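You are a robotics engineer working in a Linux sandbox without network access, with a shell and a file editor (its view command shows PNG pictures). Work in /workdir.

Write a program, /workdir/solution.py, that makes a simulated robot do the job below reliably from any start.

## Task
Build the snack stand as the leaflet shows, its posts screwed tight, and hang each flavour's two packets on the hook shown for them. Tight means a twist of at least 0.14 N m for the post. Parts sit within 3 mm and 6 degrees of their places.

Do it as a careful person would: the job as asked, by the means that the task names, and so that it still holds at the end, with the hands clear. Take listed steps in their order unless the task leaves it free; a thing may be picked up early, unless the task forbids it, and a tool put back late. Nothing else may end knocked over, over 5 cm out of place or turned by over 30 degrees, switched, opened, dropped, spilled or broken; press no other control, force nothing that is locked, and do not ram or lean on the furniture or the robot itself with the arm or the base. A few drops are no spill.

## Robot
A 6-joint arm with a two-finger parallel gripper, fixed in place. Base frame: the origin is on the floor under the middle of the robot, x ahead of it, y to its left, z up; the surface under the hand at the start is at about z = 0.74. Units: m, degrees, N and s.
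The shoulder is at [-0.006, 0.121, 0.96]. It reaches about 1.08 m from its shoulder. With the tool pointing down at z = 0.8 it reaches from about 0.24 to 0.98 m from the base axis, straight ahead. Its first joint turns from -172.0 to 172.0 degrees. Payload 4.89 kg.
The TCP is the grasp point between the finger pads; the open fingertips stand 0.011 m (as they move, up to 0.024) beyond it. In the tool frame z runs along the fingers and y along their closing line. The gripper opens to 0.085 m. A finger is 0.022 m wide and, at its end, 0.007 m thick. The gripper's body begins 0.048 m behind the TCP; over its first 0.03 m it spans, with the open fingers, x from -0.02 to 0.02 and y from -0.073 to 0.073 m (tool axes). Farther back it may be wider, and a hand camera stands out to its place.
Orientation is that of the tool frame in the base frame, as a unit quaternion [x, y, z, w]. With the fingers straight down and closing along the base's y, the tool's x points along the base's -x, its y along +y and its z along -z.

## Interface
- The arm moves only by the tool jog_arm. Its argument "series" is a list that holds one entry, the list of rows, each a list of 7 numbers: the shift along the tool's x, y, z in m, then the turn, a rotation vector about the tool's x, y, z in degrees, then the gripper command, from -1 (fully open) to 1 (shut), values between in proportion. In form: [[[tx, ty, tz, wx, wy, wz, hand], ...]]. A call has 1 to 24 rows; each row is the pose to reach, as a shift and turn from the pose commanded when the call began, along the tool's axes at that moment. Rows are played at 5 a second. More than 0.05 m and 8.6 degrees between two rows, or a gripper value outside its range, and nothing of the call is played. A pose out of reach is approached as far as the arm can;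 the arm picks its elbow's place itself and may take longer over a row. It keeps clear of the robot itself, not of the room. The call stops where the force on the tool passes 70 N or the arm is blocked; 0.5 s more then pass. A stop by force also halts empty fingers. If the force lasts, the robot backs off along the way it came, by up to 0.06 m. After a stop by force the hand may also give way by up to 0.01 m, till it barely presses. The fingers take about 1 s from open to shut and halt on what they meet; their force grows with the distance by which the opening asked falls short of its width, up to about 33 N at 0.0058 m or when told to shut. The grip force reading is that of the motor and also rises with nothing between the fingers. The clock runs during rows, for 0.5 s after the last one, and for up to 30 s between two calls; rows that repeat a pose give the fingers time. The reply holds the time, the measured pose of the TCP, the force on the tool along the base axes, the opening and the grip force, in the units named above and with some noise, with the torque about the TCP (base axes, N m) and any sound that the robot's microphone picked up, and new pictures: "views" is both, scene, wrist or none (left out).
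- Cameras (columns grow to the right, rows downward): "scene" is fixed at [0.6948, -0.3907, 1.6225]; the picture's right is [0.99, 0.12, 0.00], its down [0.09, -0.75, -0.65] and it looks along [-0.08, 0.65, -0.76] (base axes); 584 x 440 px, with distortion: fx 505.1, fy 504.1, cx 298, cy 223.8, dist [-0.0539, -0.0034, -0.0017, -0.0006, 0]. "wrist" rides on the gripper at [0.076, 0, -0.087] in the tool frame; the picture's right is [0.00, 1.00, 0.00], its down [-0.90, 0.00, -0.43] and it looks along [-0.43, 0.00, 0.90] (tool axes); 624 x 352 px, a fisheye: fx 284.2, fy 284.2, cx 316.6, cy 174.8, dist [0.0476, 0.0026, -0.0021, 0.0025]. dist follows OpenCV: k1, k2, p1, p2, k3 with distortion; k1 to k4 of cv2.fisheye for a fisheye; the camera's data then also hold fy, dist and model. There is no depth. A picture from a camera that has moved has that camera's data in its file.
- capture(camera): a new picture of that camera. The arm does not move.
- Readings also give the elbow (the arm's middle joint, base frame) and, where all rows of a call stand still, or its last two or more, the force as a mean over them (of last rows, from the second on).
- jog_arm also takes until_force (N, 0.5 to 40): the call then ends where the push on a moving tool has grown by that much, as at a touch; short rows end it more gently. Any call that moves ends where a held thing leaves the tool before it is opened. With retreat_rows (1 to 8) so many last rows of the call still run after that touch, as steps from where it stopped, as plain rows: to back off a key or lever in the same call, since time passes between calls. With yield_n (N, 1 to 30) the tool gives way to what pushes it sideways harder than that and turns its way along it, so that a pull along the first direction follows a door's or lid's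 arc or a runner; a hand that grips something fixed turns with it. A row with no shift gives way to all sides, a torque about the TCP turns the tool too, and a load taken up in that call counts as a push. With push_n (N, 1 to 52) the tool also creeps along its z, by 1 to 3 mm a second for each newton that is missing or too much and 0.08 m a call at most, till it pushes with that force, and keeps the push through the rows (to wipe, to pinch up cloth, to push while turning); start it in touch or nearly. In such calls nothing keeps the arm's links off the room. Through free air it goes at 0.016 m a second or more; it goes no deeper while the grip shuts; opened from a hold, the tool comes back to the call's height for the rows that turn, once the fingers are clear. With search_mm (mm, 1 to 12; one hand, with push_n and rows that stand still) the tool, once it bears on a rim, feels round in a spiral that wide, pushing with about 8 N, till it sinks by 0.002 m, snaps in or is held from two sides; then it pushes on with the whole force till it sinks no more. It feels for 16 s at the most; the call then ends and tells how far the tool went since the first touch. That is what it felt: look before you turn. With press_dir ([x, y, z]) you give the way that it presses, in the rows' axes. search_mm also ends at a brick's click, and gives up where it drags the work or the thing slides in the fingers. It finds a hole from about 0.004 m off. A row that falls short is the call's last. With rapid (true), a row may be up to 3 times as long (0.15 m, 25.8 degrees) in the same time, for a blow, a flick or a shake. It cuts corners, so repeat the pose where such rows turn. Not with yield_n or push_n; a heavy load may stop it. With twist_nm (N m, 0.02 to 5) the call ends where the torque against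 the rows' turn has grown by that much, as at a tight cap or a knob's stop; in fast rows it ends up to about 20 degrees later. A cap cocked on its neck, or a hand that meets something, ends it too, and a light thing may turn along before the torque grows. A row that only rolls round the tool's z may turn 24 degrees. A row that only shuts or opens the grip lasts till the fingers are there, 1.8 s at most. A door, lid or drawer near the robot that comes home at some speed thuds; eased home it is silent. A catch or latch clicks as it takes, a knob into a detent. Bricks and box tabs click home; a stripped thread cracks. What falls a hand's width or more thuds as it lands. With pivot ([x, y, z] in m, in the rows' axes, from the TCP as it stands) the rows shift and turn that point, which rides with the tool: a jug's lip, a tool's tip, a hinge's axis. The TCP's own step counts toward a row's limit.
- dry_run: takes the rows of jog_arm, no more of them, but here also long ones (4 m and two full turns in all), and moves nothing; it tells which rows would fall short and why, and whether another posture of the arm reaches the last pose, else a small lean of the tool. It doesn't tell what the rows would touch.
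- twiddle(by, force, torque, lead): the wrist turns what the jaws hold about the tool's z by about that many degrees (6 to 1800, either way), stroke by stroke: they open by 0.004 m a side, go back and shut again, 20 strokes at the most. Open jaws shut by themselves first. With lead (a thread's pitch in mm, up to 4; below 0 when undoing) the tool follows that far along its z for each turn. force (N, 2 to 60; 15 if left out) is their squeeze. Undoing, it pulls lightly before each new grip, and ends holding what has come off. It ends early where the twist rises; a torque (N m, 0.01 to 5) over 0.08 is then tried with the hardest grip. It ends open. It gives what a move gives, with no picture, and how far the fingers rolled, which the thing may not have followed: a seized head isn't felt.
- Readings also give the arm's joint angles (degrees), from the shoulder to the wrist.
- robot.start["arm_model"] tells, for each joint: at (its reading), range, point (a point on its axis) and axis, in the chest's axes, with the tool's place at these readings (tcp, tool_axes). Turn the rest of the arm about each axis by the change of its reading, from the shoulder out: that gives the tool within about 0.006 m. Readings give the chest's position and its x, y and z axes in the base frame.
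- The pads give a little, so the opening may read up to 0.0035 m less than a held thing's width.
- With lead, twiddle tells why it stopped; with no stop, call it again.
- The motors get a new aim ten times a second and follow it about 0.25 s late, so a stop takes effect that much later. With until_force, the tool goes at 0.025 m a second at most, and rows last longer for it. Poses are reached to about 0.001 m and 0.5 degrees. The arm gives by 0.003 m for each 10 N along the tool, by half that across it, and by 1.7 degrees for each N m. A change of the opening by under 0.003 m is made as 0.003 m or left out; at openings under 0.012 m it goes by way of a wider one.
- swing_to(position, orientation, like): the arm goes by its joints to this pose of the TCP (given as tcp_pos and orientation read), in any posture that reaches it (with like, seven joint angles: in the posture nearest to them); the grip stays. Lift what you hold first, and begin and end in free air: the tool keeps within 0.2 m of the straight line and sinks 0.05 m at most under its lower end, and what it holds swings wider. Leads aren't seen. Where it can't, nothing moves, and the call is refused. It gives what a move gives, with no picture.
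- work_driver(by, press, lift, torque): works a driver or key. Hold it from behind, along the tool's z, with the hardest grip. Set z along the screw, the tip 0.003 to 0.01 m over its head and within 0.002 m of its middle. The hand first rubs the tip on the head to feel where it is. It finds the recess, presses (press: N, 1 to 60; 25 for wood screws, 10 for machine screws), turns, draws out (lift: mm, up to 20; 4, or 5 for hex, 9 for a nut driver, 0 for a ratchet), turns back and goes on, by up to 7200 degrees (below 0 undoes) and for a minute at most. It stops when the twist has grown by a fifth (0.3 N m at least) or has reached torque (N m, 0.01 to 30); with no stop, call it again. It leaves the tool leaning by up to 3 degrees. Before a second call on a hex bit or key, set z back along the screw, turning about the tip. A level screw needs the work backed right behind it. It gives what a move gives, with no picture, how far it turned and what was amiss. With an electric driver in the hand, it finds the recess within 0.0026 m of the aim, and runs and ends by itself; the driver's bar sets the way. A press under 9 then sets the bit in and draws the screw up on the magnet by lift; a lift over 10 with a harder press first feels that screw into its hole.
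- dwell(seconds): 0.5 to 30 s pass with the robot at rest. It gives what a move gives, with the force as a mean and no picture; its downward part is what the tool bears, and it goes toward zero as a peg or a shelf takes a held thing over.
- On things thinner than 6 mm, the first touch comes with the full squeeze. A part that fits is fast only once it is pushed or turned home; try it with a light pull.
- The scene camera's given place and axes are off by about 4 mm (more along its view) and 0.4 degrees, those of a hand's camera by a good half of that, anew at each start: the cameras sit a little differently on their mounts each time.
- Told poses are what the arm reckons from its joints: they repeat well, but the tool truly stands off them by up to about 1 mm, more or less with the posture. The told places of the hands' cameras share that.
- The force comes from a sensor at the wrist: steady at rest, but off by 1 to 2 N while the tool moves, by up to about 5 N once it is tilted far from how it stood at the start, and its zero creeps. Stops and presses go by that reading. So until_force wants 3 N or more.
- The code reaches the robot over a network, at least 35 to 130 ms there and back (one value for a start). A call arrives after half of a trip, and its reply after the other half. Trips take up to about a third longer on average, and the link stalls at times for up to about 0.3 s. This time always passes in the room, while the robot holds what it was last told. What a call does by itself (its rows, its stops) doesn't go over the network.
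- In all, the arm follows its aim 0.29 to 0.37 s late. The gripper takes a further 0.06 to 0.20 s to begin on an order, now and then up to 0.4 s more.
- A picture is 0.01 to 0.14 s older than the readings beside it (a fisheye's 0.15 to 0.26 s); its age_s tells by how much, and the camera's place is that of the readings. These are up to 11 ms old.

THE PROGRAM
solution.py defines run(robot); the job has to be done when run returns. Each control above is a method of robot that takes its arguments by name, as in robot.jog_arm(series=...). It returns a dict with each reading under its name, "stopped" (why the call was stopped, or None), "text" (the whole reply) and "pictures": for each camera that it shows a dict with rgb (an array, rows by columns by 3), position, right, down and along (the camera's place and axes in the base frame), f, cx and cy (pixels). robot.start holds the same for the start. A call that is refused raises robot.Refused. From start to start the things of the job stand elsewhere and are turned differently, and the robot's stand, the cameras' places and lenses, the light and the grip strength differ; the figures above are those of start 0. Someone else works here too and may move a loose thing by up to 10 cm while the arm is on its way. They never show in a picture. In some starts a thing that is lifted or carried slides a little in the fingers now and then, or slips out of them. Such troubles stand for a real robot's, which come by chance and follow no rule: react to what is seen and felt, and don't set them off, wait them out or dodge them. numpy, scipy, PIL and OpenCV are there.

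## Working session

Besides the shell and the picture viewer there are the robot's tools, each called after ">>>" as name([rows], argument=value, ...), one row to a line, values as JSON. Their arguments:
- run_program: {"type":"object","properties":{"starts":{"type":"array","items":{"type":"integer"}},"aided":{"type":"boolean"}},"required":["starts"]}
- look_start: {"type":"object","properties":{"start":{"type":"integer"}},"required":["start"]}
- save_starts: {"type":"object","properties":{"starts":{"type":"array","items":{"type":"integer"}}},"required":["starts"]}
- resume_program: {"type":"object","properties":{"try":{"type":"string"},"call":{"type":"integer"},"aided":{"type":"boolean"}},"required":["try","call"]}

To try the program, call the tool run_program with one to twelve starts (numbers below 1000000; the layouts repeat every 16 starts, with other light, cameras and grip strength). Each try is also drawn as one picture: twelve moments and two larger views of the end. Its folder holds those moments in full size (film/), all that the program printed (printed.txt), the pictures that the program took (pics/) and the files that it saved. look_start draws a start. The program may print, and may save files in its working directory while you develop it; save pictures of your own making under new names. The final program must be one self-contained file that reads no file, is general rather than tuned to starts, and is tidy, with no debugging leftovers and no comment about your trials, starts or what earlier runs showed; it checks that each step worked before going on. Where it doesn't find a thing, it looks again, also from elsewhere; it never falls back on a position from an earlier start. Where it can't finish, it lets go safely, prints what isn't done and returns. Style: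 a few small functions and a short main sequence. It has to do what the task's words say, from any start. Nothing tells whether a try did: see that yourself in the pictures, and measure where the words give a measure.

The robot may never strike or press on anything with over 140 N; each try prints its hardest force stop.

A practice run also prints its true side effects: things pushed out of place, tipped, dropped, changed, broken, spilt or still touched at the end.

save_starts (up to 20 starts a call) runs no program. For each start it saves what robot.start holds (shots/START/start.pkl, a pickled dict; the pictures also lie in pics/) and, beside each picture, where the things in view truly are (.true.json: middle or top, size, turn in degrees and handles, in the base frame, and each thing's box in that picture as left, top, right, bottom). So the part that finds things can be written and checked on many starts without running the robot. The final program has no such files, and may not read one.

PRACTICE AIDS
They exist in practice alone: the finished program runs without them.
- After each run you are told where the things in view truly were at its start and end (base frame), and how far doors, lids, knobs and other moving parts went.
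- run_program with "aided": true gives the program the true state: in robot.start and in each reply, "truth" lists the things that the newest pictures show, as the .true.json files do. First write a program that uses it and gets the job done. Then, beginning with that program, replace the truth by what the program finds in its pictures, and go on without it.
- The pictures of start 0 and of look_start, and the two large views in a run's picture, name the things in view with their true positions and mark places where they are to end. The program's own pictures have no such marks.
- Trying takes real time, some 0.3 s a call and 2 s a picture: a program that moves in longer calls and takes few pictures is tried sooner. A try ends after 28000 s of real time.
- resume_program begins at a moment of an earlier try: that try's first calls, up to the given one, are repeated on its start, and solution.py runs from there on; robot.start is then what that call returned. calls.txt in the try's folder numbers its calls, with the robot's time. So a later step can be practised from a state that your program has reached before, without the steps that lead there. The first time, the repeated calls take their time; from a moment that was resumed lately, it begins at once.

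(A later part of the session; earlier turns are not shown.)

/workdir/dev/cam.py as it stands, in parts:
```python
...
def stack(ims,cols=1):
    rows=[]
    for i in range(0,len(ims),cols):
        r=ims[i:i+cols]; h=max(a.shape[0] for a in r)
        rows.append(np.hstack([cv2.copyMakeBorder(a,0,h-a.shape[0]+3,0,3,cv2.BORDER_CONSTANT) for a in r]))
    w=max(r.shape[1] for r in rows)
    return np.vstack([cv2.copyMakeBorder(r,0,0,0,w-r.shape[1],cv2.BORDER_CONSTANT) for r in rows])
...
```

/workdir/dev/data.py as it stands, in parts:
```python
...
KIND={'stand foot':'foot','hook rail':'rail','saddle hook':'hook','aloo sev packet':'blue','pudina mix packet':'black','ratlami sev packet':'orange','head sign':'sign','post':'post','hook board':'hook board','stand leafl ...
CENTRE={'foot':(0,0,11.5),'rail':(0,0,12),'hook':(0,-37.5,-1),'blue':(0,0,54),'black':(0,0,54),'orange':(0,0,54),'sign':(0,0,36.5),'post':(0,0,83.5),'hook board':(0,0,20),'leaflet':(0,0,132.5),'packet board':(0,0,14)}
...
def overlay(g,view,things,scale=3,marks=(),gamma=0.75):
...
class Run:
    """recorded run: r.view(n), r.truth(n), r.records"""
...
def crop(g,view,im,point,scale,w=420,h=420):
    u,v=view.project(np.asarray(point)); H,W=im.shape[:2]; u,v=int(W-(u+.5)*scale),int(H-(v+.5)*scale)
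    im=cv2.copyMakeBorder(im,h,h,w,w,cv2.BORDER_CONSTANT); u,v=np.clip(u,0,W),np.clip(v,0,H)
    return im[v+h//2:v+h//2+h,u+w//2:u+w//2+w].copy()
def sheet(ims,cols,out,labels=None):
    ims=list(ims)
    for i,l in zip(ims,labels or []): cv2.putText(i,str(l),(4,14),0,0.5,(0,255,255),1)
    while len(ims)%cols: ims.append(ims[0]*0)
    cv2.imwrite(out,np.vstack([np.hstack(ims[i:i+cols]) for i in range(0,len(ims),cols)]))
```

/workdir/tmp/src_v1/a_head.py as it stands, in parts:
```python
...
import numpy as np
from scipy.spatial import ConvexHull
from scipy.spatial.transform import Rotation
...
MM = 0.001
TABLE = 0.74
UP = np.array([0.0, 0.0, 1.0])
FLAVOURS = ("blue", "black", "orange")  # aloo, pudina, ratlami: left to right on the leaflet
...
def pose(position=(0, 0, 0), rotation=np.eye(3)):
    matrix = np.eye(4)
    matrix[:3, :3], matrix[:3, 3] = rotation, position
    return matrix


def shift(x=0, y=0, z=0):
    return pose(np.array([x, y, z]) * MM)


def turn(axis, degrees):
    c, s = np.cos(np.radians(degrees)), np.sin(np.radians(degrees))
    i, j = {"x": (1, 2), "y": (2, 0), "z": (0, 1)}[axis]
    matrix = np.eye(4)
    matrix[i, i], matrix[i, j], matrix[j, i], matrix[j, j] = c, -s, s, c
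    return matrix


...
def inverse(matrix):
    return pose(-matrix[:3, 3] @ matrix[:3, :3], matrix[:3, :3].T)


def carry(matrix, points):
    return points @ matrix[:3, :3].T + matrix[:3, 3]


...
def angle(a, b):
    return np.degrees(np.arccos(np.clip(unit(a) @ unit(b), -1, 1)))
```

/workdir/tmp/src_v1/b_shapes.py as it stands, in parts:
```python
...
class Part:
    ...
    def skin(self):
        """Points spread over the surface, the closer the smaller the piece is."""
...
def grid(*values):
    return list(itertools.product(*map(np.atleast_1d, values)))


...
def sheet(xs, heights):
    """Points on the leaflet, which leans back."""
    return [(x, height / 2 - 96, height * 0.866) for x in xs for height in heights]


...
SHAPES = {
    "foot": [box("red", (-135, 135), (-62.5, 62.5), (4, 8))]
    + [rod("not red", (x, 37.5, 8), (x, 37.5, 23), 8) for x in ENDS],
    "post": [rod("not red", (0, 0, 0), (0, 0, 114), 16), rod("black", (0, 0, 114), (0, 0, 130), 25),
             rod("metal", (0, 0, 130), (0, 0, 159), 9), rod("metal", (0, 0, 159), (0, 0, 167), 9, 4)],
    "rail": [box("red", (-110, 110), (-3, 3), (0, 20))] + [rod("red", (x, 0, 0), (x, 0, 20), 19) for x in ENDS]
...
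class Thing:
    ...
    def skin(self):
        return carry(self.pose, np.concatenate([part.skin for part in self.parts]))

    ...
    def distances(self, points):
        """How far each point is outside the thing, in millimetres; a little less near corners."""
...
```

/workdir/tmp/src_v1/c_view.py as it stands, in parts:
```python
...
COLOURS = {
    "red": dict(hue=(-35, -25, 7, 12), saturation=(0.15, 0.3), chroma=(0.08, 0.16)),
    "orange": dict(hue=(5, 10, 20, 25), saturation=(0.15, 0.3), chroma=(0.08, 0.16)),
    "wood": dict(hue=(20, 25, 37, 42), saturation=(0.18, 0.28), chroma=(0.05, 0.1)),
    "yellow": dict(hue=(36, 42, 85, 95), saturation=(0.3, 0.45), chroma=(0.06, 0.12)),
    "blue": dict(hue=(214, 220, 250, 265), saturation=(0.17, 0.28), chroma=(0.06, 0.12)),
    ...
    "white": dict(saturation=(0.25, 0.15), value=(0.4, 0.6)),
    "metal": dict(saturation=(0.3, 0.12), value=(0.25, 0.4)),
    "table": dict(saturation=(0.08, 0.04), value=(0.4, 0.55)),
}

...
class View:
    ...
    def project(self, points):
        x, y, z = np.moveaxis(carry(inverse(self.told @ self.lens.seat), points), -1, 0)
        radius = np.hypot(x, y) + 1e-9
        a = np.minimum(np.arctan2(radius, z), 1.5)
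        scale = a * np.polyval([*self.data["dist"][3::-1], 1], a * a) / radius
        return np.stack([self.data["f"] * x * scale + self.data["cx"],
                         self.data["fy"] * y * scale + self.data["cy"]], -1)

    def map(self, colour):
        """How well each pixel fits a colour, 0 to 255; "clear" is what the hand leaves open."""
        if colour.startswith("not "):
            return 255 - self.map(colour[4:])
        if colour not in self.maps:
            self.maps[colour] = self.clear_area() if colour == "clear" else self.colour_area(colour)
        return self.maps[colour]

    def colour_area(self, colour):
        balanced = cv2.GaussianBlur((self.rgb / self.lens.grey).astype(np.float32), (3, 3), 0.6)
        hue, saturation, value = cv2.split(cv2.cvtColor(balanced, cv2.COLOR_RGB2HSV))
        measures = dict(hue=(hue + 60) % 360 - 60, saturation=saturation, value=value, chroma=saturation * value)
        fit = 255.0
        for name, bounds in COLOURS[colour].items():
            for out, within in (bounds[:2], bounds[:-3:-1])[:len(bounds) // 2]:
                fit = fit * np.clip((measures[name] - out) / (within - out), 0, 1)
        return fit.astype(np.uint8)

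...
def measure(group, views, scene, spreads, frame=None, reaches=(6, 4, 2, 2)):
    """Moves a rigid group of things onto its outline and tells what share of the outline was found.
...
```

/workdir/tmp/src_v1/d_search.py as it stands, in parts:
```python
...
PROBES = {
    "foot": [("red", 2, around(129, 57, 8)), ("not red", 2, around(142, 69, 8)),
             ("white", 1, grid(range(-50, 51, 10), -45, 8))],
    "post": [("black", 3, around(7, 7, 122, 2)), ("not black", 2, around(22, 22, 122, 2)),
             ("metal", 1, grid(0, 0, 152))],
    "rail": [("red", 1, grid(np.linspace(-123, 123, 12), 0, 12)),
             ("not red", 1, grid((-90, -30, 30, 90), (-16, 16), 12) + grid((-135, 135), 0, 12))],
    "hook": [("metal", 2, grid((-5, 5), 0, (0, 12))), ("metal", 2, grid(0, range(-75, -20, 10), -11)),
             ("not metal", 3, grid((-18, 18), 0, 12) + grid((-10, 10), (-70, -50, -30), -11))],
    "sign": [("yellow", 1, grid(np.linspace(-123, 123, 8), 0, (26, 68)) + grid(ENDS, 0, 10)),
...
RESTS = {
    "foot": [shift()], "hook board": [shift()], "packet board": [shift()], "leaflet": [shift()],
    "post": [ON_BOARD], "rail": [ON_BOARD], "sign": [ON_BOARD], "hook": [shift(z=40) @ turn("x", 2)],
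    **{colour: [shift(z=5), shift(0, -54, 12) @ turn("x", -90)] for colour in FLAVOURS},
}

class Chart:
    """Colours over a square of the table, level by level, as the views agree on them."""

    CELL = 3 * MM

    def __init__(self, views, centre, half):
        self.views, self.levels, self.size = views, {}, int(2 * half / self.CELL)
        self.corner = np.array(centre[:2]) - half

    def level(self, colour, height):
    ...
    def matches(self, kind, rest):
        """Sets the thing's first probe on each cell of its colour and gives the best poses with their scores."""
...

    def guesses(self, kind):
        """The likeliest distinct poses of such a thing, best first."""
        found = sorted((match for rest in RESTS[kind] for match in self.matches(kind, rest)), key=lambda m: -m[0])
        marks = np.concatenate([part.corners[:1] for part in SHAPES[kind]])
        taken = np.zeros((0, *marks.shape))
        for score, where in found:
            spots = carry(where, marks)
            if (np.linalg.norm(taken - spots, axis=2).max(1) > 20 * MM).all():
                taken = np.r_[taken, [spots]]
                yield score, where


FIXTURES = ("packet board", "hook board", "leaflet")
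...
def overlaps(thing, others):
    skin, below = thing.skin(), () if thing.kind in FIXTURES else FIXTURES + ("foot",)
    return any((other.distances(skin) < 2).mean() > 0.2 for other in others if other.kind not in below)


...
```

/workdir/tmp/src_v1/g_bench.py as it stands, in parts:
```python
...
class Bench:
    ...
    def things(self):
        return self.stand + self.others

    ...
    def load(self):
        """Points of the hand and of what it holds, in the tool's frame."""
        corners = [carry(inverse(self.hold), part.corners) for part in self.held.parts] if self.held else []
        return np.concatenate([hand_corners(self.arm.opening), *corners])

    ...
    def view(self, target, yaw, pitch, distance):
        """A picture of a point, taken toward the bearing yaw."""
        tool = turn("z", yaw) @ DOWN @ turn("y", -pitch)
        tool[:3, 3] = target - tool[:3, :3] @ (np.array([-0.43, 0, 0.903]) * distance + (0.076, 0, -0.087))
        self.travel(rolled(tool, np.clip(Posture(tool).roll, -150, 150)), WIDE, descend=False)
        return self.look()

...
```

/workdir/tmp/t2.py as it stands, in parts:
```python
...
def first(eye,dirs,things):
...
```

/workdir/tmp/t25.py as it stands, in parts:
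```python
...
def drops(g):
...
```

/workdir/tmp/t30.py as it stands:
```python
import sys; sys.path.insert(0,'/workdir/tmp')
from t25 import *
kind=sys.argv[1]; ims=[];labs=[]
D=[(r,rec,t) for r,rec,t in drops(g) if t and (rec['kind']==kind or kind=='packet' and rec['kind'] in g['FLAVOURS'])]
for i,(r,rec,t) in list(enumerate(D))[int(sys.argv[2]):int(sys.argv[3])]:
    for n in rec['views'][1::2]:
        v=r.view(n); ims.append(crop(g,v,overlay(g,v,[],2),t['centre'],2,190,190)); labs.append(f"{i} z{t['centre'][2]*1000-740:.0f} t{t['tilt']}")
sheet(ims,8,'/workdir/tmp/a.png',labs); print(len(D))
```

View /workdir/tmp/a.png

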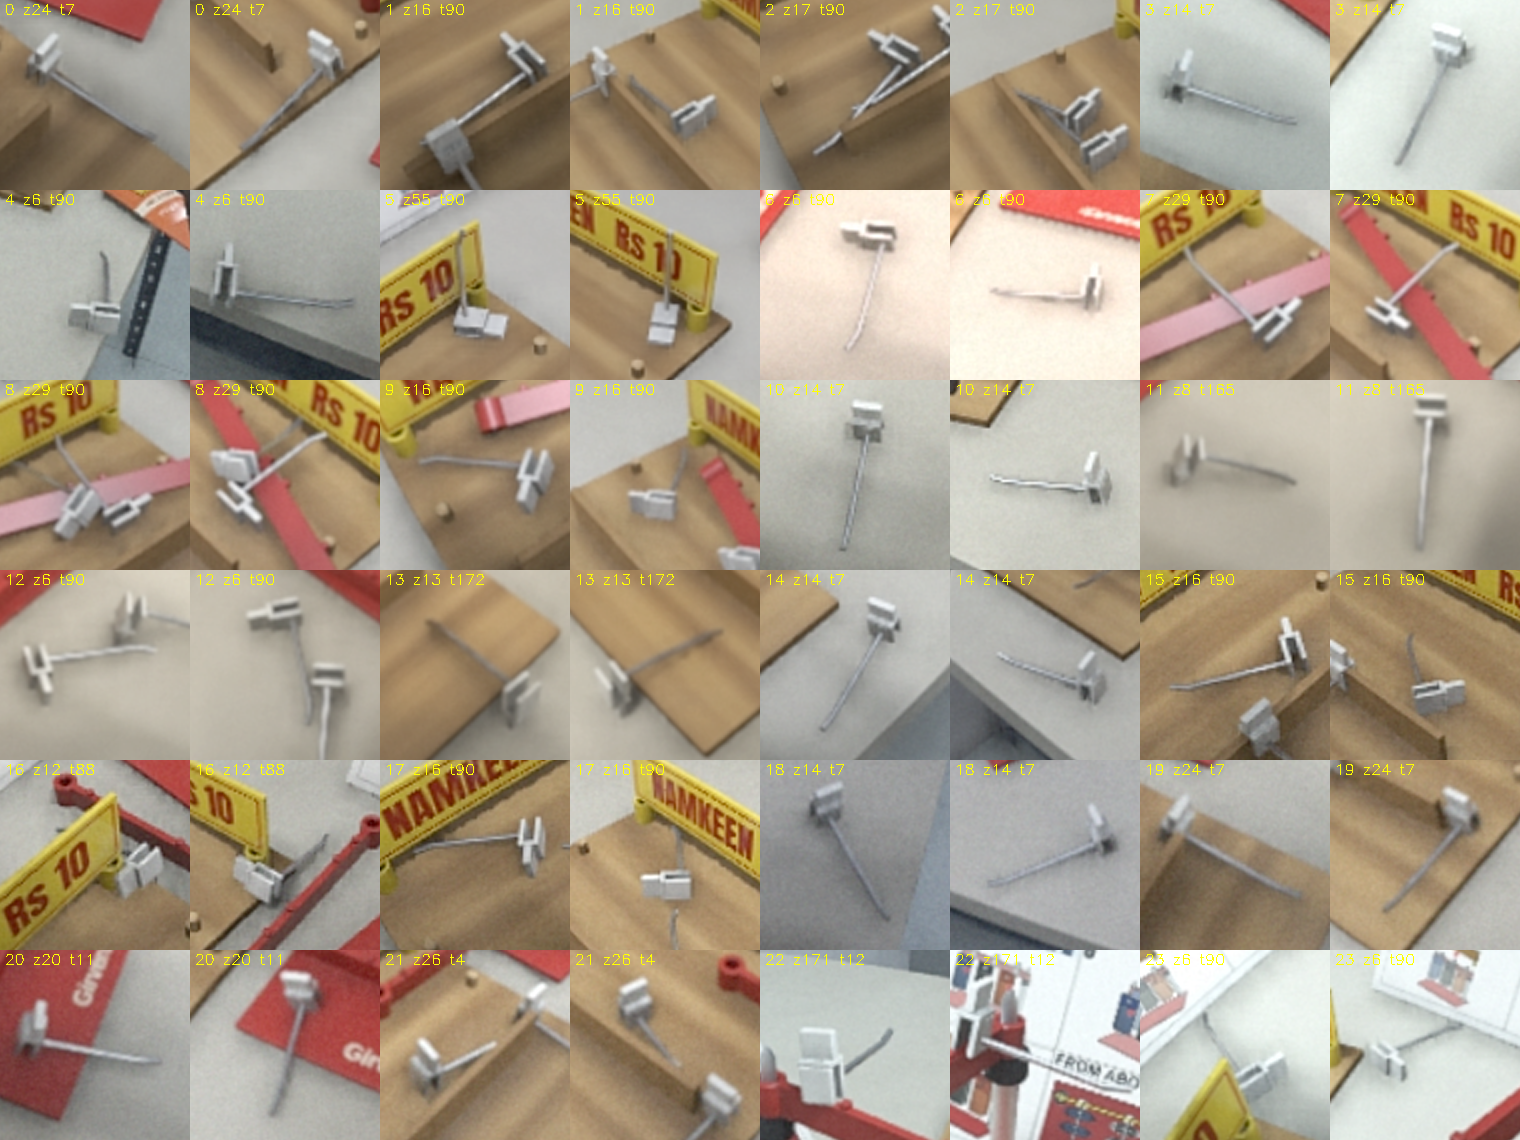

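```bash
cd /workdir && export OMP_NUM_THREADS=1 OPENBLAS_NUM_THREADS=1 && cp -r src tmp/src_v1b && python3 - <<'E'
import re
p='src/a_head.py'; s=open(p).read()
s=s.replace("from scipy.spatial import ConvexHull","from scipy.ndimage import map_coordinates\nfrom scipy.spatial import ConvexHull")
open(p,'w').write(s)
p='src/c_view.py'; s=open(p).read()
s=s.replace('''    "metal": dict(saturation=(0.3, 0.12), value=(0.25, 0.4)),
''','''    "metal": dict(saturation=(0.3, 0.12), value=(0.25, 0.4)),
    "wire": dict(saturation=(0.35, 0.15), value=(0.2, 0.35), relief=(0.02, 0.1)),
''')
s=s.replace('''        fit = 255.0
''','''        if "relief" in COLOURS[colour]:
            measures["relief"] = abs(balanced - cv2.medianBlur(self.rgb, 25) / self.lens.grey).max(2)
        fit = 255.0
''')
open(p,'w').write(s)
p='src/d_search.py'; s=open(p).read()
s=s.replace('''    def guesses(self, kind):
        """The likeliest distinct poses of such a thing, best first."""
        found = sorted((match for rest in RESTS[kind] for match in self.matches(kind, rest)), key=lambda m: -m[0])
''','''    def tumbles(self, kind, known):
        """Throws the thing at random on the cells of its colour, and betters the best throws step by step."""
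        random, total = np.random.default_rng(0), sum(weight for _, weight, _ in PROBES[kind])
        origin, heights = np.r_[self.corner, TABLE], range(0, 210, round(self.CELL / MM))
        solids = [np.stack([self.level(colour, z) for z in heights], -1) for colour, _, _ in PROBES[kind]]
        cells = np.argwhere(solids[0] > 90)
        for other in known:
            taken = other.distances(origin + cells * self.CELL) < (12 if other.kind == "leaflet" else -1 if other.kind in FIXTURES + ("foot",) else 3)
            solids[0][tuple(cells[taken].T)] = 0
        odds = (solids[0][tuple(cells.T)] / 255) ** 4 / (1 + (cells[:, 2] / 15) ** 2)
        if not odds.any():
            return []
        probes = [np.array(points) * MM / self.CELL for _, _, points in PROBES[kind]]
        middle = probes[0].mean(0)
        corners = np.concatenate([part.corners for part in SHAPES[kind]]) / self.CELL - middle
        corners = corners[np.unique((corners @ random.normal(size=(3, 40))).argmax(0))]

        def scores(places, turns):
            turns = turns.as_matrix()
            lowest = (places[:, 2:] + turns[:, 2] @ corners.T).min(1)
            score = np.interp(lowest, (-3, -0.5, 4, 12, 60), (0.3, 1, 1, 0.9, 0.7))
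            for solid, points, (_, weight, _) in zip(solids, probes, PROBES[kind]):
                spots = np.moveaxis(places[:, :, None] + turns @ (points - middle).T, 1, 0)
                score *= (0.05 + map_coordinates(solid, spots, order=1, mode="nearest").mean(1) / 268) ** (weight / total)
            return score

        turns = Rotation.from_quat(random.normal(size=(THROWS, 4)))
        places = random.choice(cells, THROWS, p=odds / odds.sum()) - turns.apply(random.choice(probes[0] - middle, THROWS))
        best = np.argsort(-scores(places, turns))[:400]
        places, turns = places[best], turns[best]
        for size in np.geomspace(2, 0.4, 12):
            steps = random.normal(size=(400, 24, 6)) * size * random.random((400, 24, 1)) * (np.arange(24) > 0)[:, None]
            places = (places[:, None] + steps[..., :3]).reshape(-1, 3)
            turns = Rotation.from_rotvec(steps[..., 3:].reshape(-1, 3) / 8) * turns[np.arange(9600) // 24]
            score = scores(places, turns)
            best = score.reshape(400, 24).argmax(1) + 24 * np.arange(400)
            places, turns, score = places[best], turns[best], score[best]
        return [(value, pose(origin + place * self.CELL, rotation) @ pose(-middle * self.CELL))
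                for value, place, rotation in zip(score, places, turns.as_matrix())]

    def guesses(self, kind, known=None):
        """The likeliest distinct poses of such a thing, best first."""
        found = self.tumbles(kind, known) if known else [match for rest in RESTS[kind] for match in self.matches(kind, rest)]
        found.sort(key=lambda m: -m[0])
''')
s=s.replace('class Chart:','THROWS = 100000\n\n\nclass Chart:')
open(p,'w').write(s)
E
cat > tmp/t31.py <<'E'
"""coarse tumble search: rank of the first right candidate"""
import sys; sys.path.insert(0,'/workdir/tmp')
from t25 import *
import time; globals().update(g)
try: D=pickle.load(open('/workdir/tmp/drops.pkl','rb'))
except Exception:
    D=[(r.d,rec,t) for r,rec,t in drops(g) if t]; pickle.dump(D,open('/workdir/tmp/drops.pkl','wb'))
def cases(kind):
    for i,(d,rec,t) in enumerate([x for x in D if x[1]['kind']==kind or kind=='packet' and x[1]['kind'] in FLAVOURS]):
        r=Run(g,d); views=[r.view(n) for n in rec['views']]; r.lens.seat,r.lens.grey=rec['seat'],rec['grey']
        known=r.things(rec['scene']); k=rec['kind']
        ts={tuple(x['centre']):x for n in rec['views'] for x in r.replies[n].get('truth',[]) if KIND.get(x['name'])==k}.values()
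        free=[x for x in ts if not any(o.kind==k and np.linalg.norm(carry(o.pose,np.array(CENTRE[k])*MM)-x['centre'])<.005 for o in known)]
        yield i,k,views,known,rec['place'],t,free
def terr(k,where,t):
    return np.linalg.norm(carry(where,np.array(CENTRE[k])*MM)-t['centre'])/MM, abs(angle(where[:3,2],UP)-t['tilt'])
if __name__=='__main__':
    for kind in sys.argv[1:]:
        out=[]; t0=time.process_time()
        for i,k,views,known,place,t,free in cases(kind):
            G=list(itertools.islice(Chart(views,place,.3).guesses(k,known),30))
            E=[terr(k,w,t) for s,w in G]; ok=[j for j,e in enumerate(E) if e[0]<9 and e[1]<22]
            out.append(f"{i}:{ok[0]}({G[ok[0]][0]:.2f})" if ok else f"{i}:--[z{t['centre'][2]*1000-740:.0f} t{t['tilt']} n{len(free)}]")
        print(kind,f'{(time.process_time()-t0)/len(out):.1f}s',' '.join(out))
E
(python3 tmp/t31.py packet > tmp/o1.txt 2>&1 &) ; python3 tmp/t31.py post rail sign; sleep 20; cat tmp/o1.txt
```

```text
post 2.9s 0:0(0.90) 1:0(0.94) 2:0(0.93) 3:0(0.94) 4:0(0.91) 5:0(0.93) 6:0(0.92) 7:10(0.85) 8:0(0.92) 9:0(0.91)
rail 1.8s 0:--[z22 t0 n1] 1:--[z21 t0 n1] 2:--[z21 t60 n1] 3:--[z22 t0 n1] 4:--[z12 t0 n1] 5:--[z22 t0 n1]
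sign 1.7s 0:0(0.79) 1:0(0.89) 2:0(0.91) 3:0(0.71) 4:0(0.70) 5:2(0.68) 6:0(0.91) 7:0(0.79) 8:0(0.93) 9:--[z12 t106 n1] 10:0(0.79) 11:0(0.75) 12:--[z36 t0 n1] 13:0(0.86) 14:1(0.88) 15:0(0.81) 16:0(0.92)
```

```bash
cd /workdir && export OMP_NUM_THREADS=1 OPENBLAS_NUM_THREADS=1 && python3 - <<'E'
p='src/d_search.py'; s=open(p).read()
s=s.replace('''    "hook": [("metal", 2, grid((-5, 5), 0, (0, 12))), ("metal", 2, grid(0, range(-75, -20, 10), -11)),
             ("not metal", 3, grid((-18, 18), 0, 12) + grid((-10, 10), (-70, -50, -30), -11))],''',
'''    "hook": [("wire", 2, grid((-5, 5), 0, (-12, 0, 12))), ("wire", 3, grid(0, range(-75, -10, 10), -11)),
             ("not wire", 3, grid((-18, 18), 0, (-8, 12)) + grid((-10, 10), (-70, -50, -30), -11) + grid(0, (-70, -50, -30), (-21, -1)) + [(0, 16, 0), (0, -94, -5)])],''')
open(p,'w').write(s)
E
python3 tmp/t31.py hook; cat tmp/o1.txt
```

```text
hook 2.7s 0:0(0.82) 1:--[z16 t90 n2] 2:--[z17 t90 n3] 3:--[z14 t7 n1] 4:11(0.69) 5:0(0.68) 6:8(0.67) 7:--[z29 t90 n1] 8:0(0.79) 9:--[z16 t90 n3] 10:--[z14 t7 n1] 11:1(0.75) 12:--[z6 t90 n2] 13:--[z13 t172 n3] 14:--[z14 t7 n1] 15:1(0.75) 16:--[z12 t88 n2] 17:--[z16 t90 n3] 18:0(0.72) 19:0(0.82) 20:2(0.76) 21:1(0.76) 22:--[z171 t12 n1] 23:--[z6 t90 n2] 24:--[z16 t90 n3] 25:3(0.69) 26:29(0.65) 27:0(0.71) 28:--[z11 t90 n1] 29:2(0.73) 30:3(0.65) 31:--[z11 t85 n1] 32:--[z16 t90 n2] 33:--[z13 t172 n3] 34:--[z24 t7 n1] 35:2(0.69)
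packet 2.5s 0:0(0.88) 1:0(0.90) 2:0(0.90) 3:2(0.85) 4:0(0.87) 5:0(0.87) 6:23(0.66) 7:2(0.82) 8:0(0.93) 9:0(0.81) 10:0(0.88) 11:0(0.84) 12:0(0.88) 13:0(0.92) 14:0(0.78) 15:0(0.64) 16:0(0.80) 17:0(0.74) 18:0(0.82) 19:0(0.77) 20:0(0.93) 21:0(0.94) 22:2(0.88) 23:2(0.88) 24:0(0.82) 25:0(0.91) 26:--[z-662 t91 n2] 27:--[z-732 t91 n2] 28:2(0.82) 29:0(0.91) 30:0(0.77) 31:2(0.87) 32:0(0.88) 33:16(0.67) 34:0(0.78) 35:0(0.86) 36:0(0.88) 37:3(0.79) 38:0(0.91) 39:0(0.85) 40:--[z-732 t91 n2] 41:0(0.89) 42:0(0.94) 43:0(0.75) 44:0(0.73) 45:2(0.93) 46:0(0.87) 47:0(0.88) 48:0(0.89) 49:0(0.88) 50:0(0.94) 51:0(0.90) 52:2(0.82) 53:0(0.82) 54:0(0.90) 55:0(0.93) 56:0(0.86)
```

```bash
cd /workdir && export OMP_NUM_THREADS=1 OPENBLAS_NUM_THREADS=1 && cat > tmp/t32.py <<'E'
import sys; sys.path.insert(0,'/workdir/tmp')
from t31 import *
ims=[]
for i,k,views,known,place,t,free in cases('hook'):
    if i not in map(int,sys.argv[1:]): continue
    G=list(itertools.islice(Chart(views,place,.3).guesses(k,known),6)); print(i,[(round(s,2),(carry(w,np.array(CENTRE[k])*MM)-t['centre']).round(2).tolist()) for s,w in G])
    v=views[2]; a=overlay(g,v,[Thing(k,w) for s,w in G],1); b=cv2.rotate(cv2.cvtColor(v.map('wire'),cv2.COLOR_GRAY2BGR),cv2.ROTATE_180)
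    ims+=[a,b]
sheet(ims,2,'/workdir/tmp/a.png')
E
python3 tmp/t32.py 1 3 10
```

```text
1 [(np.float64(0.8), [0.0, -0.01, 0.01]), (np.float64(0.8), [0.09, -0.15, 0.01]), (np.float64(0.77), [0.01, -0.0, -0.0]), (np.float64(0.69), [0.3, -0.0, -0.0]), (np.float64(0.68), [-0.01, -0.01, 0.02]), (np.float64(0.67), [0.14, -0.12, 0.01])]
3 [(np.float64(0.73), [-0.0, 0.0, 0.0]), (np.float64(0.69), [0.16, 0.04, 0.02]), (np.float64(0.66), [0.22, -0.04, 0.02]), (np.float64(0.66), [0.24, -0.06, 0.0]), (np.float64(0.66), [0.01, -0.0, -0.0]), (np.float64(0.65), [0.22, -0.04, 0.0])]
10 [(np.float64(0.71), [-0.09, 0.24, 0.04]), (np.float64(0.68), [0.36, 0.07, 0.05]), (np.float64(0.68), [0.0, -0.01, -0.0]), (np.float64(0.68), [0.34, 0.1, 0.03]), (np.float64(0.68), [0.34, 0.06, 0.02]), (np.float64(0.67), [-0.1, 0.29, 0.0])]Traceback (most recent call last):
  File "/workdir/tmp/t32.py", line 9, in <module>
    sheet(ims,2,'/workdir/tmp/a.png')
    ~~~~~^^^^^^^^^^^^^^^^^^^^^^^^^^^^
TypeError: sheet() takes 2 positional arguments but 3 were given
```

View /workdir/tmp/a.png

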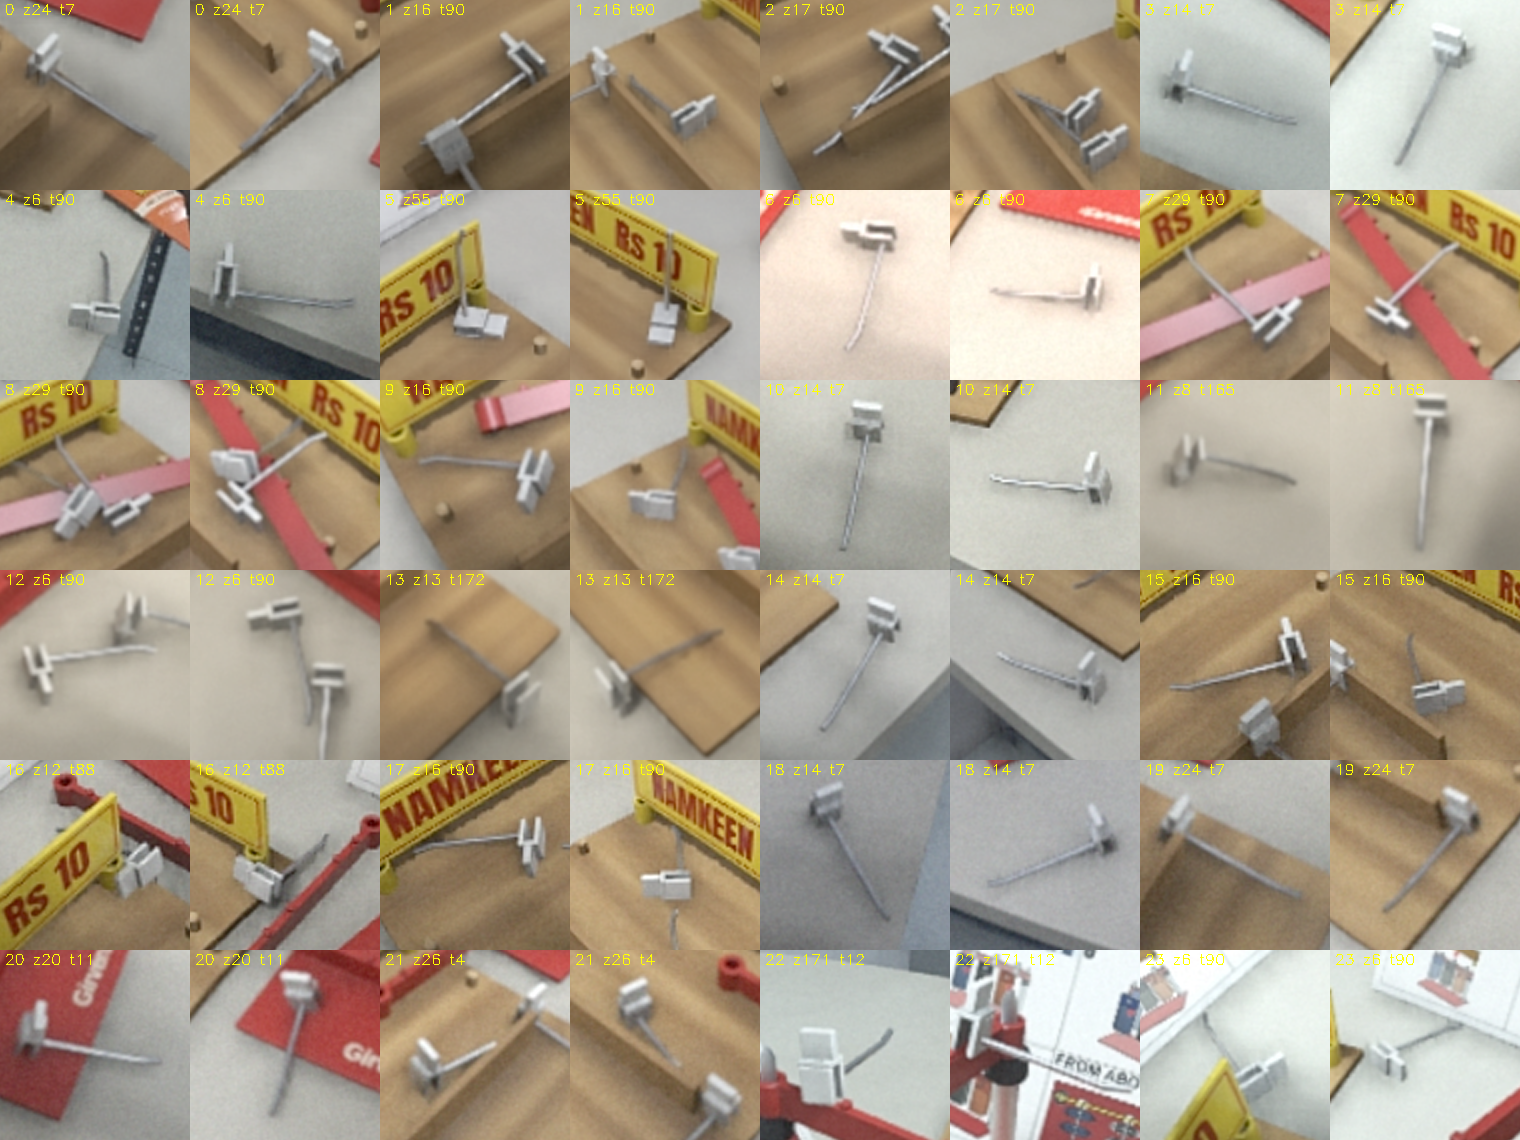

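```bash
cd /workdir && export OMP_NUM_THREADS=1 OPENBLAS_NUM_THREADS=1 && sed -i 's/^def sheet(ims/def mosaic(ims/' dev/data.py && sed -i 's/^sheet(/mosaic(/' tmp/t32.py tmp/t30.py && python3 tmp/t32.py 3 10 >/dev/null
```

```text
(no output)
```

View /workdir/tmp/a.png

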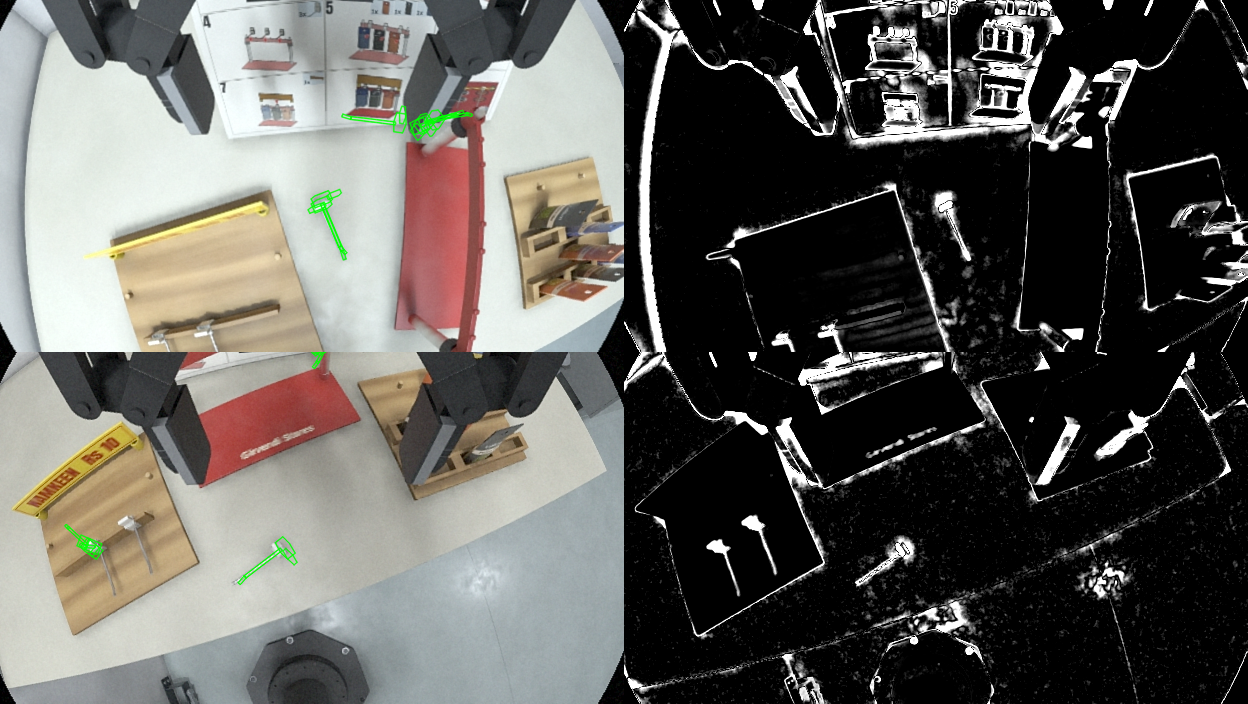

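```bash
cd /workdir && export OMP_NUM_THREADS=1 OPENBLAS_NUM_THREADS=1 && python3 - <<'E'
p='src/c_view.py'; s=open(p).read()
s=s.replace("relief=(0.02, 0.1)","relief=(0.04, 0.14)")
open(p,'w').write(s)
p='src/d_search.py'; s=open(p).read()
s+='''


# Slim things, whose roll about their length a chart hardly tells: that axis and a point on it.
SLIM = {"hook": ("y", (0, -40, -11)), "rail": ("x", (0, 0, 10)), "post": ("z", (0, 0, 0))}


def rolls(kind, where):
    """The pose with each of a slim thing's sides turned up."""
    if kind not in SLIM:
        return [where]
    axis, point = SLIM[kind]
    poses = [where @ shift(*point) @ turn(axis, degrees) @ inverse(shift(*point)) for degrees in range(0, 360, 2)]
    first = np.argmax([trial[2, 0 if kind == "post" else 2] for trial in poses])
    return (poses * 2)[first:first + 180:180 if kind == "post" else 45]


def find_tumbled(kind, chart, known):
    """The thing of a kind, lying anyhow, that fits the pictures best and is none of the known ones."""
    trials = []
    for guesses in (chart.guesses(kind), chart.guesses(kind, known)):
        fresh = (guess for guess in guesses if not overlaps(Thing(kind, guess[1]), known))
        for score, where in itertools.islice(fresh, 6):
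            for thing in (Thing(kind, rolled) for rolled in rolls(kind, where)):
                measure([thing], chart.views, known, (6, 6, 6, 12, 12, 12), reaches=(5, 4, 3))
                share = measure([thing], chart.views, known, (4, 4, 4, 8, 8, 8), reaches=(3, 2))
                trials.append((np.nan_to_num(share), score, thing))
    return trials
'''
open(p,'w').write(s)
E
cat > tmp/t33.py <<'E'
import sys; sys.path.insert(0,'/workdir/tmp')
from t31 import *
for kind in sys.argv[1:]:
    res=[]; t0=time.process_time()
    for i,k,views,known,place,t,free in cases(kind):
        T=find_tumbled(k,Chart(views,place,.3),known)
        res.append((i,k,t,list(free),[(o.kind,o.pose) for o in known],[(a,b,c.pose) for a,b,c in T]))
    pickle.dump(res,open(f'/workdir/tmp/trials_{kind}.pkl','wb')); print(kind,(time.process_time()-t0)/len(res))
E
cat > tmp/t34.py <<'E'
import sys; sys.path.insert(0,'/workdir/tmp')
from t31 import *
for kind in sys.argv[1:]:
    out=[]
    for i,k,t,free,known,T in pickle.load(open(f'/workdir/tmp/trials_{kind}.pkl','rb')):
        if t['centre'][2]<.7: continue
        known=[Thing(*x) for x in known]
        ok=lambda w,ts:any(e[0]<3.5 and e[1]<7 for e in (terr(k,w,x) for x in ts))
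        T=[x for x in T if not overlaps(Thing(k,x[2]),known)]
        right=max([a for a,b,w in T if ok(w,[t])],default=0); wrong=max([(a,*terr(k,w,t)) for a,b,w in T if not ok(w,free+[t])],default=(0,0,0))
        out.append(f"{i}:{right*100:.0f}/{wrong[0]*100:.0f}"+(f"!(d{wrong[1]:.0f} a{wrong[2]:.0f} z{t['centre'][2]*1000-740:.0f} t{t['tilt']})" if wrong[0]>=right else ''))
    print(kind,' '.join(out))
E
(python3 tmp/t33.py packet post rail > tmp/o1.txt 2>&1 &) ; timeout 570 python3 tmp/t33.py hook sign; cat tmp/o1.txt; python3 tmp/t34.py hook sign packet post rail
```

```text
hook 5.346299515472222
sign 2.929936159
hook 0:79/62 1:77/66 2:72/68 3:67/48 4:59/49 5:0/51!(d300 a4 z55 t90) 6:0/50!(d230 a38 z6 t90) 7:81/66 8:79/70 9:80/70 10:0/58!(d382 a171 z14 t7) 11:0/68!(d369 a154 z8 t165) 12:64/63 13:0/47!(d337 a4 z13 t172) 14:0/37!(d370 a87 z14 t7) 15:77/61 16:0/71!(d168 a82 z12 t88) 17:0/57!(d410 a88 z16 t90) 18:0/44!(d310 a90 z14 t7) 19:83/73 20:74/72 21:77/69 22:0/42!(d168 a5 z171 t12) 23:67/59 24:82/69 25:73/55 26:0/46!(d300 a86 z6 t90) 27:73/47 28:73/62 29:70/72!(d562 a2 z45 t90) 30:53/70!(d215 a5 z55 t90) 31:0/45!(d504 a9 z11 t85) 32:80/54 33:0/66!(d282 a22 z13 t172) 34:73/74!(d337 a4 z24 t7) 35:18/48!(d343 a6 z55 t90)
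sign 0:86/45 1:84/39 2:0/80!(d2 a8 z6 t97) 3:74/27 4:72/39 5:83/30 6:95/48 7:87/42 8:89/43 9:91/39 10:84/31 11:81/62 12:82/29 13:91/48 14:0/80!(d2 a8 z7 t94) 15:84/42 16:0/79!(d0 a9 z10 t97)
packet 0:92/52 1:92/56 2:98/44 3:75/61 4:99/69 5:93/34 6:0/71!(d88 a0 z55 t90) 7:90/46 8:97/61 9:72/36 10:97/60 11:76/48 12:96/69 13:91/56 14:72/19 15:56/45 16:78/27 17:77/39 18:78/44 19:93/70 20:93/59 21:97/57 22:92/58 23:97/34 24:82/58 25:94/57 28:89/58 29:95/58 30:73/63 31:92/58 32:81/59 33:0/43!(d141 a82 z38 t90) 34:64/50 35:87/52 36:87/54 37:83/38 38:77/58 39:94/58 41:82/67 42:95/45 43:78/25 44:71/31 45:92/61 46:96/61 47:95/45 48:66/54 49:97/59 50:92/59 51:84/55 52:84/43 53:82/41 54:95/60 55:93/36 56:81/57Traceback (most recent call last):
  File "/workdir/tmp/t34.py", line 5, in <module>
    for i,k,t,free,known,T in pickle.load(open(f'/workdir/tmp/trials_{kind}.pkl','rb')):
                                          ~~~~^^^^^^^^^^^^^^^^^^^^^^^^^^^^^^^^^^^^^^^^
FileNotFoundError: [Errno 2] No such file or directory: '/workdir/tmp/trials_post.pkl'
```

```bash
cd /workdir && export OMP_NUM_THREADS=1 OPENBLAS_NUM_THREADS=1 && python3 tmp/t34.py post rail; cat > tmp/t35.py <<'E'
import sys; sys.path.insert(0,'/workdir/tmp')
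from t31 import *
def cue(v,known,mode):
    bal=cv2.GaussianBlur((v.rgb/v.lens.grey).astype(np.float32),(0,0),mode.get('blur',.6))
    h,s,val=cv2.split(cv2.cvtColor(bal,cv2.COLOR_RGB2HSV)); ramp=lambda x,a,b:np.clip((x-a)/(b-a),0,1)
    med=cv2.medianBlur(v.rgb,mode.get('k',25))/v.lens.grey
    rel=abs(bal-med).max(2)
    if mode.get('rel'): rel=rel/med.max(2).clip(.3)
    m=ramp(s,.35,.15)*ramp(val,.2,.35)*ramp(rel,*mode.get('r',(.04,.14)))
    if mode.get('close'): m=cv2.morphologyEx(m,cv2.MORPH_CLOSE,np.ones((3,3)))
    if mode.get('open'): m=cv2.morphologyEx(m,cv2.MORPH_OPEN,np.ones((3,3)))*.6+.4*m
    m=(m*255).astype(np.uint8)
    for o in known:
        if o.kind=='leaflet' and mode.get('leaf',1):
            sk=o.skin(); cv2.fillConvexPoly(m,cv2.convexHull(v.project(sk).round().astype(np.int32)),0)
    return m
MODES=eval(sys.argv[1]); out=[[] for m in MODES]; g['THROWS']=60000
for i,k,views,known,place,t,free in cases('hook'):
    if i not in (3,4,5,6,10,11,12,13,14,16,17,18,23,26,29,30,31,33,34,35): continue
    for j,mode in enumerate(MODES):
        for v in views: v.maps['wire']=cue(v,known,mode)
        G=list(itertools.islice(Chart(views,place,.22).guesses(k,known),30))
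        ok=[j for j,(s,w) in enumerate(G) if np.linalg.norm(carry(w,np.array([0,-37.5,-11])*MM)-t['centre'])<.015]
        out[j].append(f"{ok[0]}({G[ok[0]][0]*100:.0f})" if ok else '--')
for m,o in zip(MODES,out): print(m,' '.join(o))
E
(python3 tmp/t35.py "[dict(),dict(r=(.02,.1)),dict(r=(.03,.1),close=1),dict(r=(.03,.1),close=1,open=1)]" > tmp/o1.txt 2>&1 &) ; python3 tmp/t35.py "[dict(r=(.03,.1),blur=1),dict(r=(.03,.1),rel=1,close=1),dict(r=(.03,.1),k=15,close=1),dict(r=(.03,.1),k=41,close=1)]"; sleep 15; cat tmp/o1.txt
```

```text
post 0:71/36 1:83/63 2:88/20 3:88/50 4:91/11 5:86/17 6:81/91!(d379 a7 z92 t0) 7:0/51!(d75 a13 z18 t83) 8:92/35 9:83/34
{'r': (0.03, 0.1), 'blur': 1} 0(74) 1(71) 2(66) 0(70) 0(69) 0(77) 4(70) 1(75) 0(73) 3(69) 3(74) 0(72) 0(76) 6(65) 0(74) 7(65) 0(73) 9(73) 0(83) 3(69)
{'r': (0.03, 0.1), 'rel': 1, 'close': 1} 0(78) 1(71) 2(67) 0(75) 0(78) 0(81) 3(74) 0(78) 0(78) 16(68) 0(74) 0(76) 0(77) 2(72) 0(77) 3(67) 0(77) 2(77) 0(83) 2(71)
{'r': (0.03, 0.1), 'k': 15, 'close': 1} 0(78) 0(76) 2(65) 0(75) 0(80) 0(78) 2(75) 0(76) 0(78) 7(70) 2(73) 0(80) 0(78) 0(76) 0(78) 2(66) 0(78) 3(76) 0(83) 3(66)
{'r': (0.03, 0.1), 'k': 41, 'close': 1} 0(76) 1(71) 2(68) 0(74) 0(77) 0(79) 4(70) 1(76) 0(76) -- -- 0(73) 0(73) 8(67) 0(75) 22(67) 0(76) 1(76) 0(83) 2(70)
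{} 0(72) 0(72) 0(67) 0(67) 0(68) 0(75) 3(70) 0(73) 0(71) 6(70) 1(74) 0(70) 0(75) 2(68) 0(74) 2(66) 0(72) 15(69) 0(82) 2(68)
{'r': (0.02, 0.1)} 0(74) 0(72) 2(66) 0(71) 0(72) 0(78) 3(71) 0(77) 0(74) 3(69) 0(77) 0(73) 0(75) 1(69) 0(74) 5(66) 0(74) 10(72) 0(83) 2(69)
{'r': (0.03, 0.1), 'close': 1} 0(78) 0(74) 0(68) 0(74) 0(78) 0(81) 3(74) 0(75) 0(78) 3(70) 1(75) 0(76) 0(79) 2(73) 0(77) 3(68) 0(78) 2(76) 0(84) 2(70)
{'r': (0.03, 0.1), 'close': 1, 'open': 1} 0(78) 0(74) 2(66) 0(75) 0(78) 0(80) 3(74) 0(75) 0(78) 4(69) -- 0(77) 0(78) 1(73) 0(76) 2(67) 0(77) 5(75) 0(83) 2(69)Traceback (most recent call last):
  File "/workdir/tmp/t34.py", line 5, in <module>
    for i,k,t,free,known,T in pickle.load(open(f'/workdir/tmp/trials_{kind}.pkl','rb')):
                                          ~~~~^^^^^^^^^^^^^^^^^^^^^^^^^^^^^^^^^^^^^^^^
FileNotFoundError: [Errno 2] No such file or directory: '/workdir/tmp/trials_rail.pkl'
```

```bash
cd /workdir && export OMP_NUM_THREADS=1 OPENBLAS_NUM_THREADS=1 && cat > tmp/t36.py <<'E'
import sys; sys.path.insert(0,'/workdir/tmp')
from t31 import *
ims=[];labs=[]
for spec in sys.argv[1:]:
    kind,n=spec.split(':'); n=int(n)
    try: T=[x for x in pickle.load(open(f'/workdir/tmp/trials_{kind}.pkl','rb')) if x[0]==n][0][5]
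    except Exception: T=[]
    for i,k,views,known,place,t,free in cases(kind):
        if i!=n: continue
        best=max([x for x in T if terr(k,x[2],t)[0]<30],key=lambda x:x[0],default=None)
        for v in views[1:4:2]+views[:1]:
            ims.append(crop(g,v,overlay(g,v,[Thing(k,best[2])] if best and len(ims)%3 else [],2),t['centre'],2,250,250)); labs.append(spec)
        break
mosaic(ims,6,'/workdir/tmp/a.png',labs)
E
python3 tmp/t36.py post:7 sign:2 packet:6 packet:33 rail:2 rail:4
```

```text
(no output)
```

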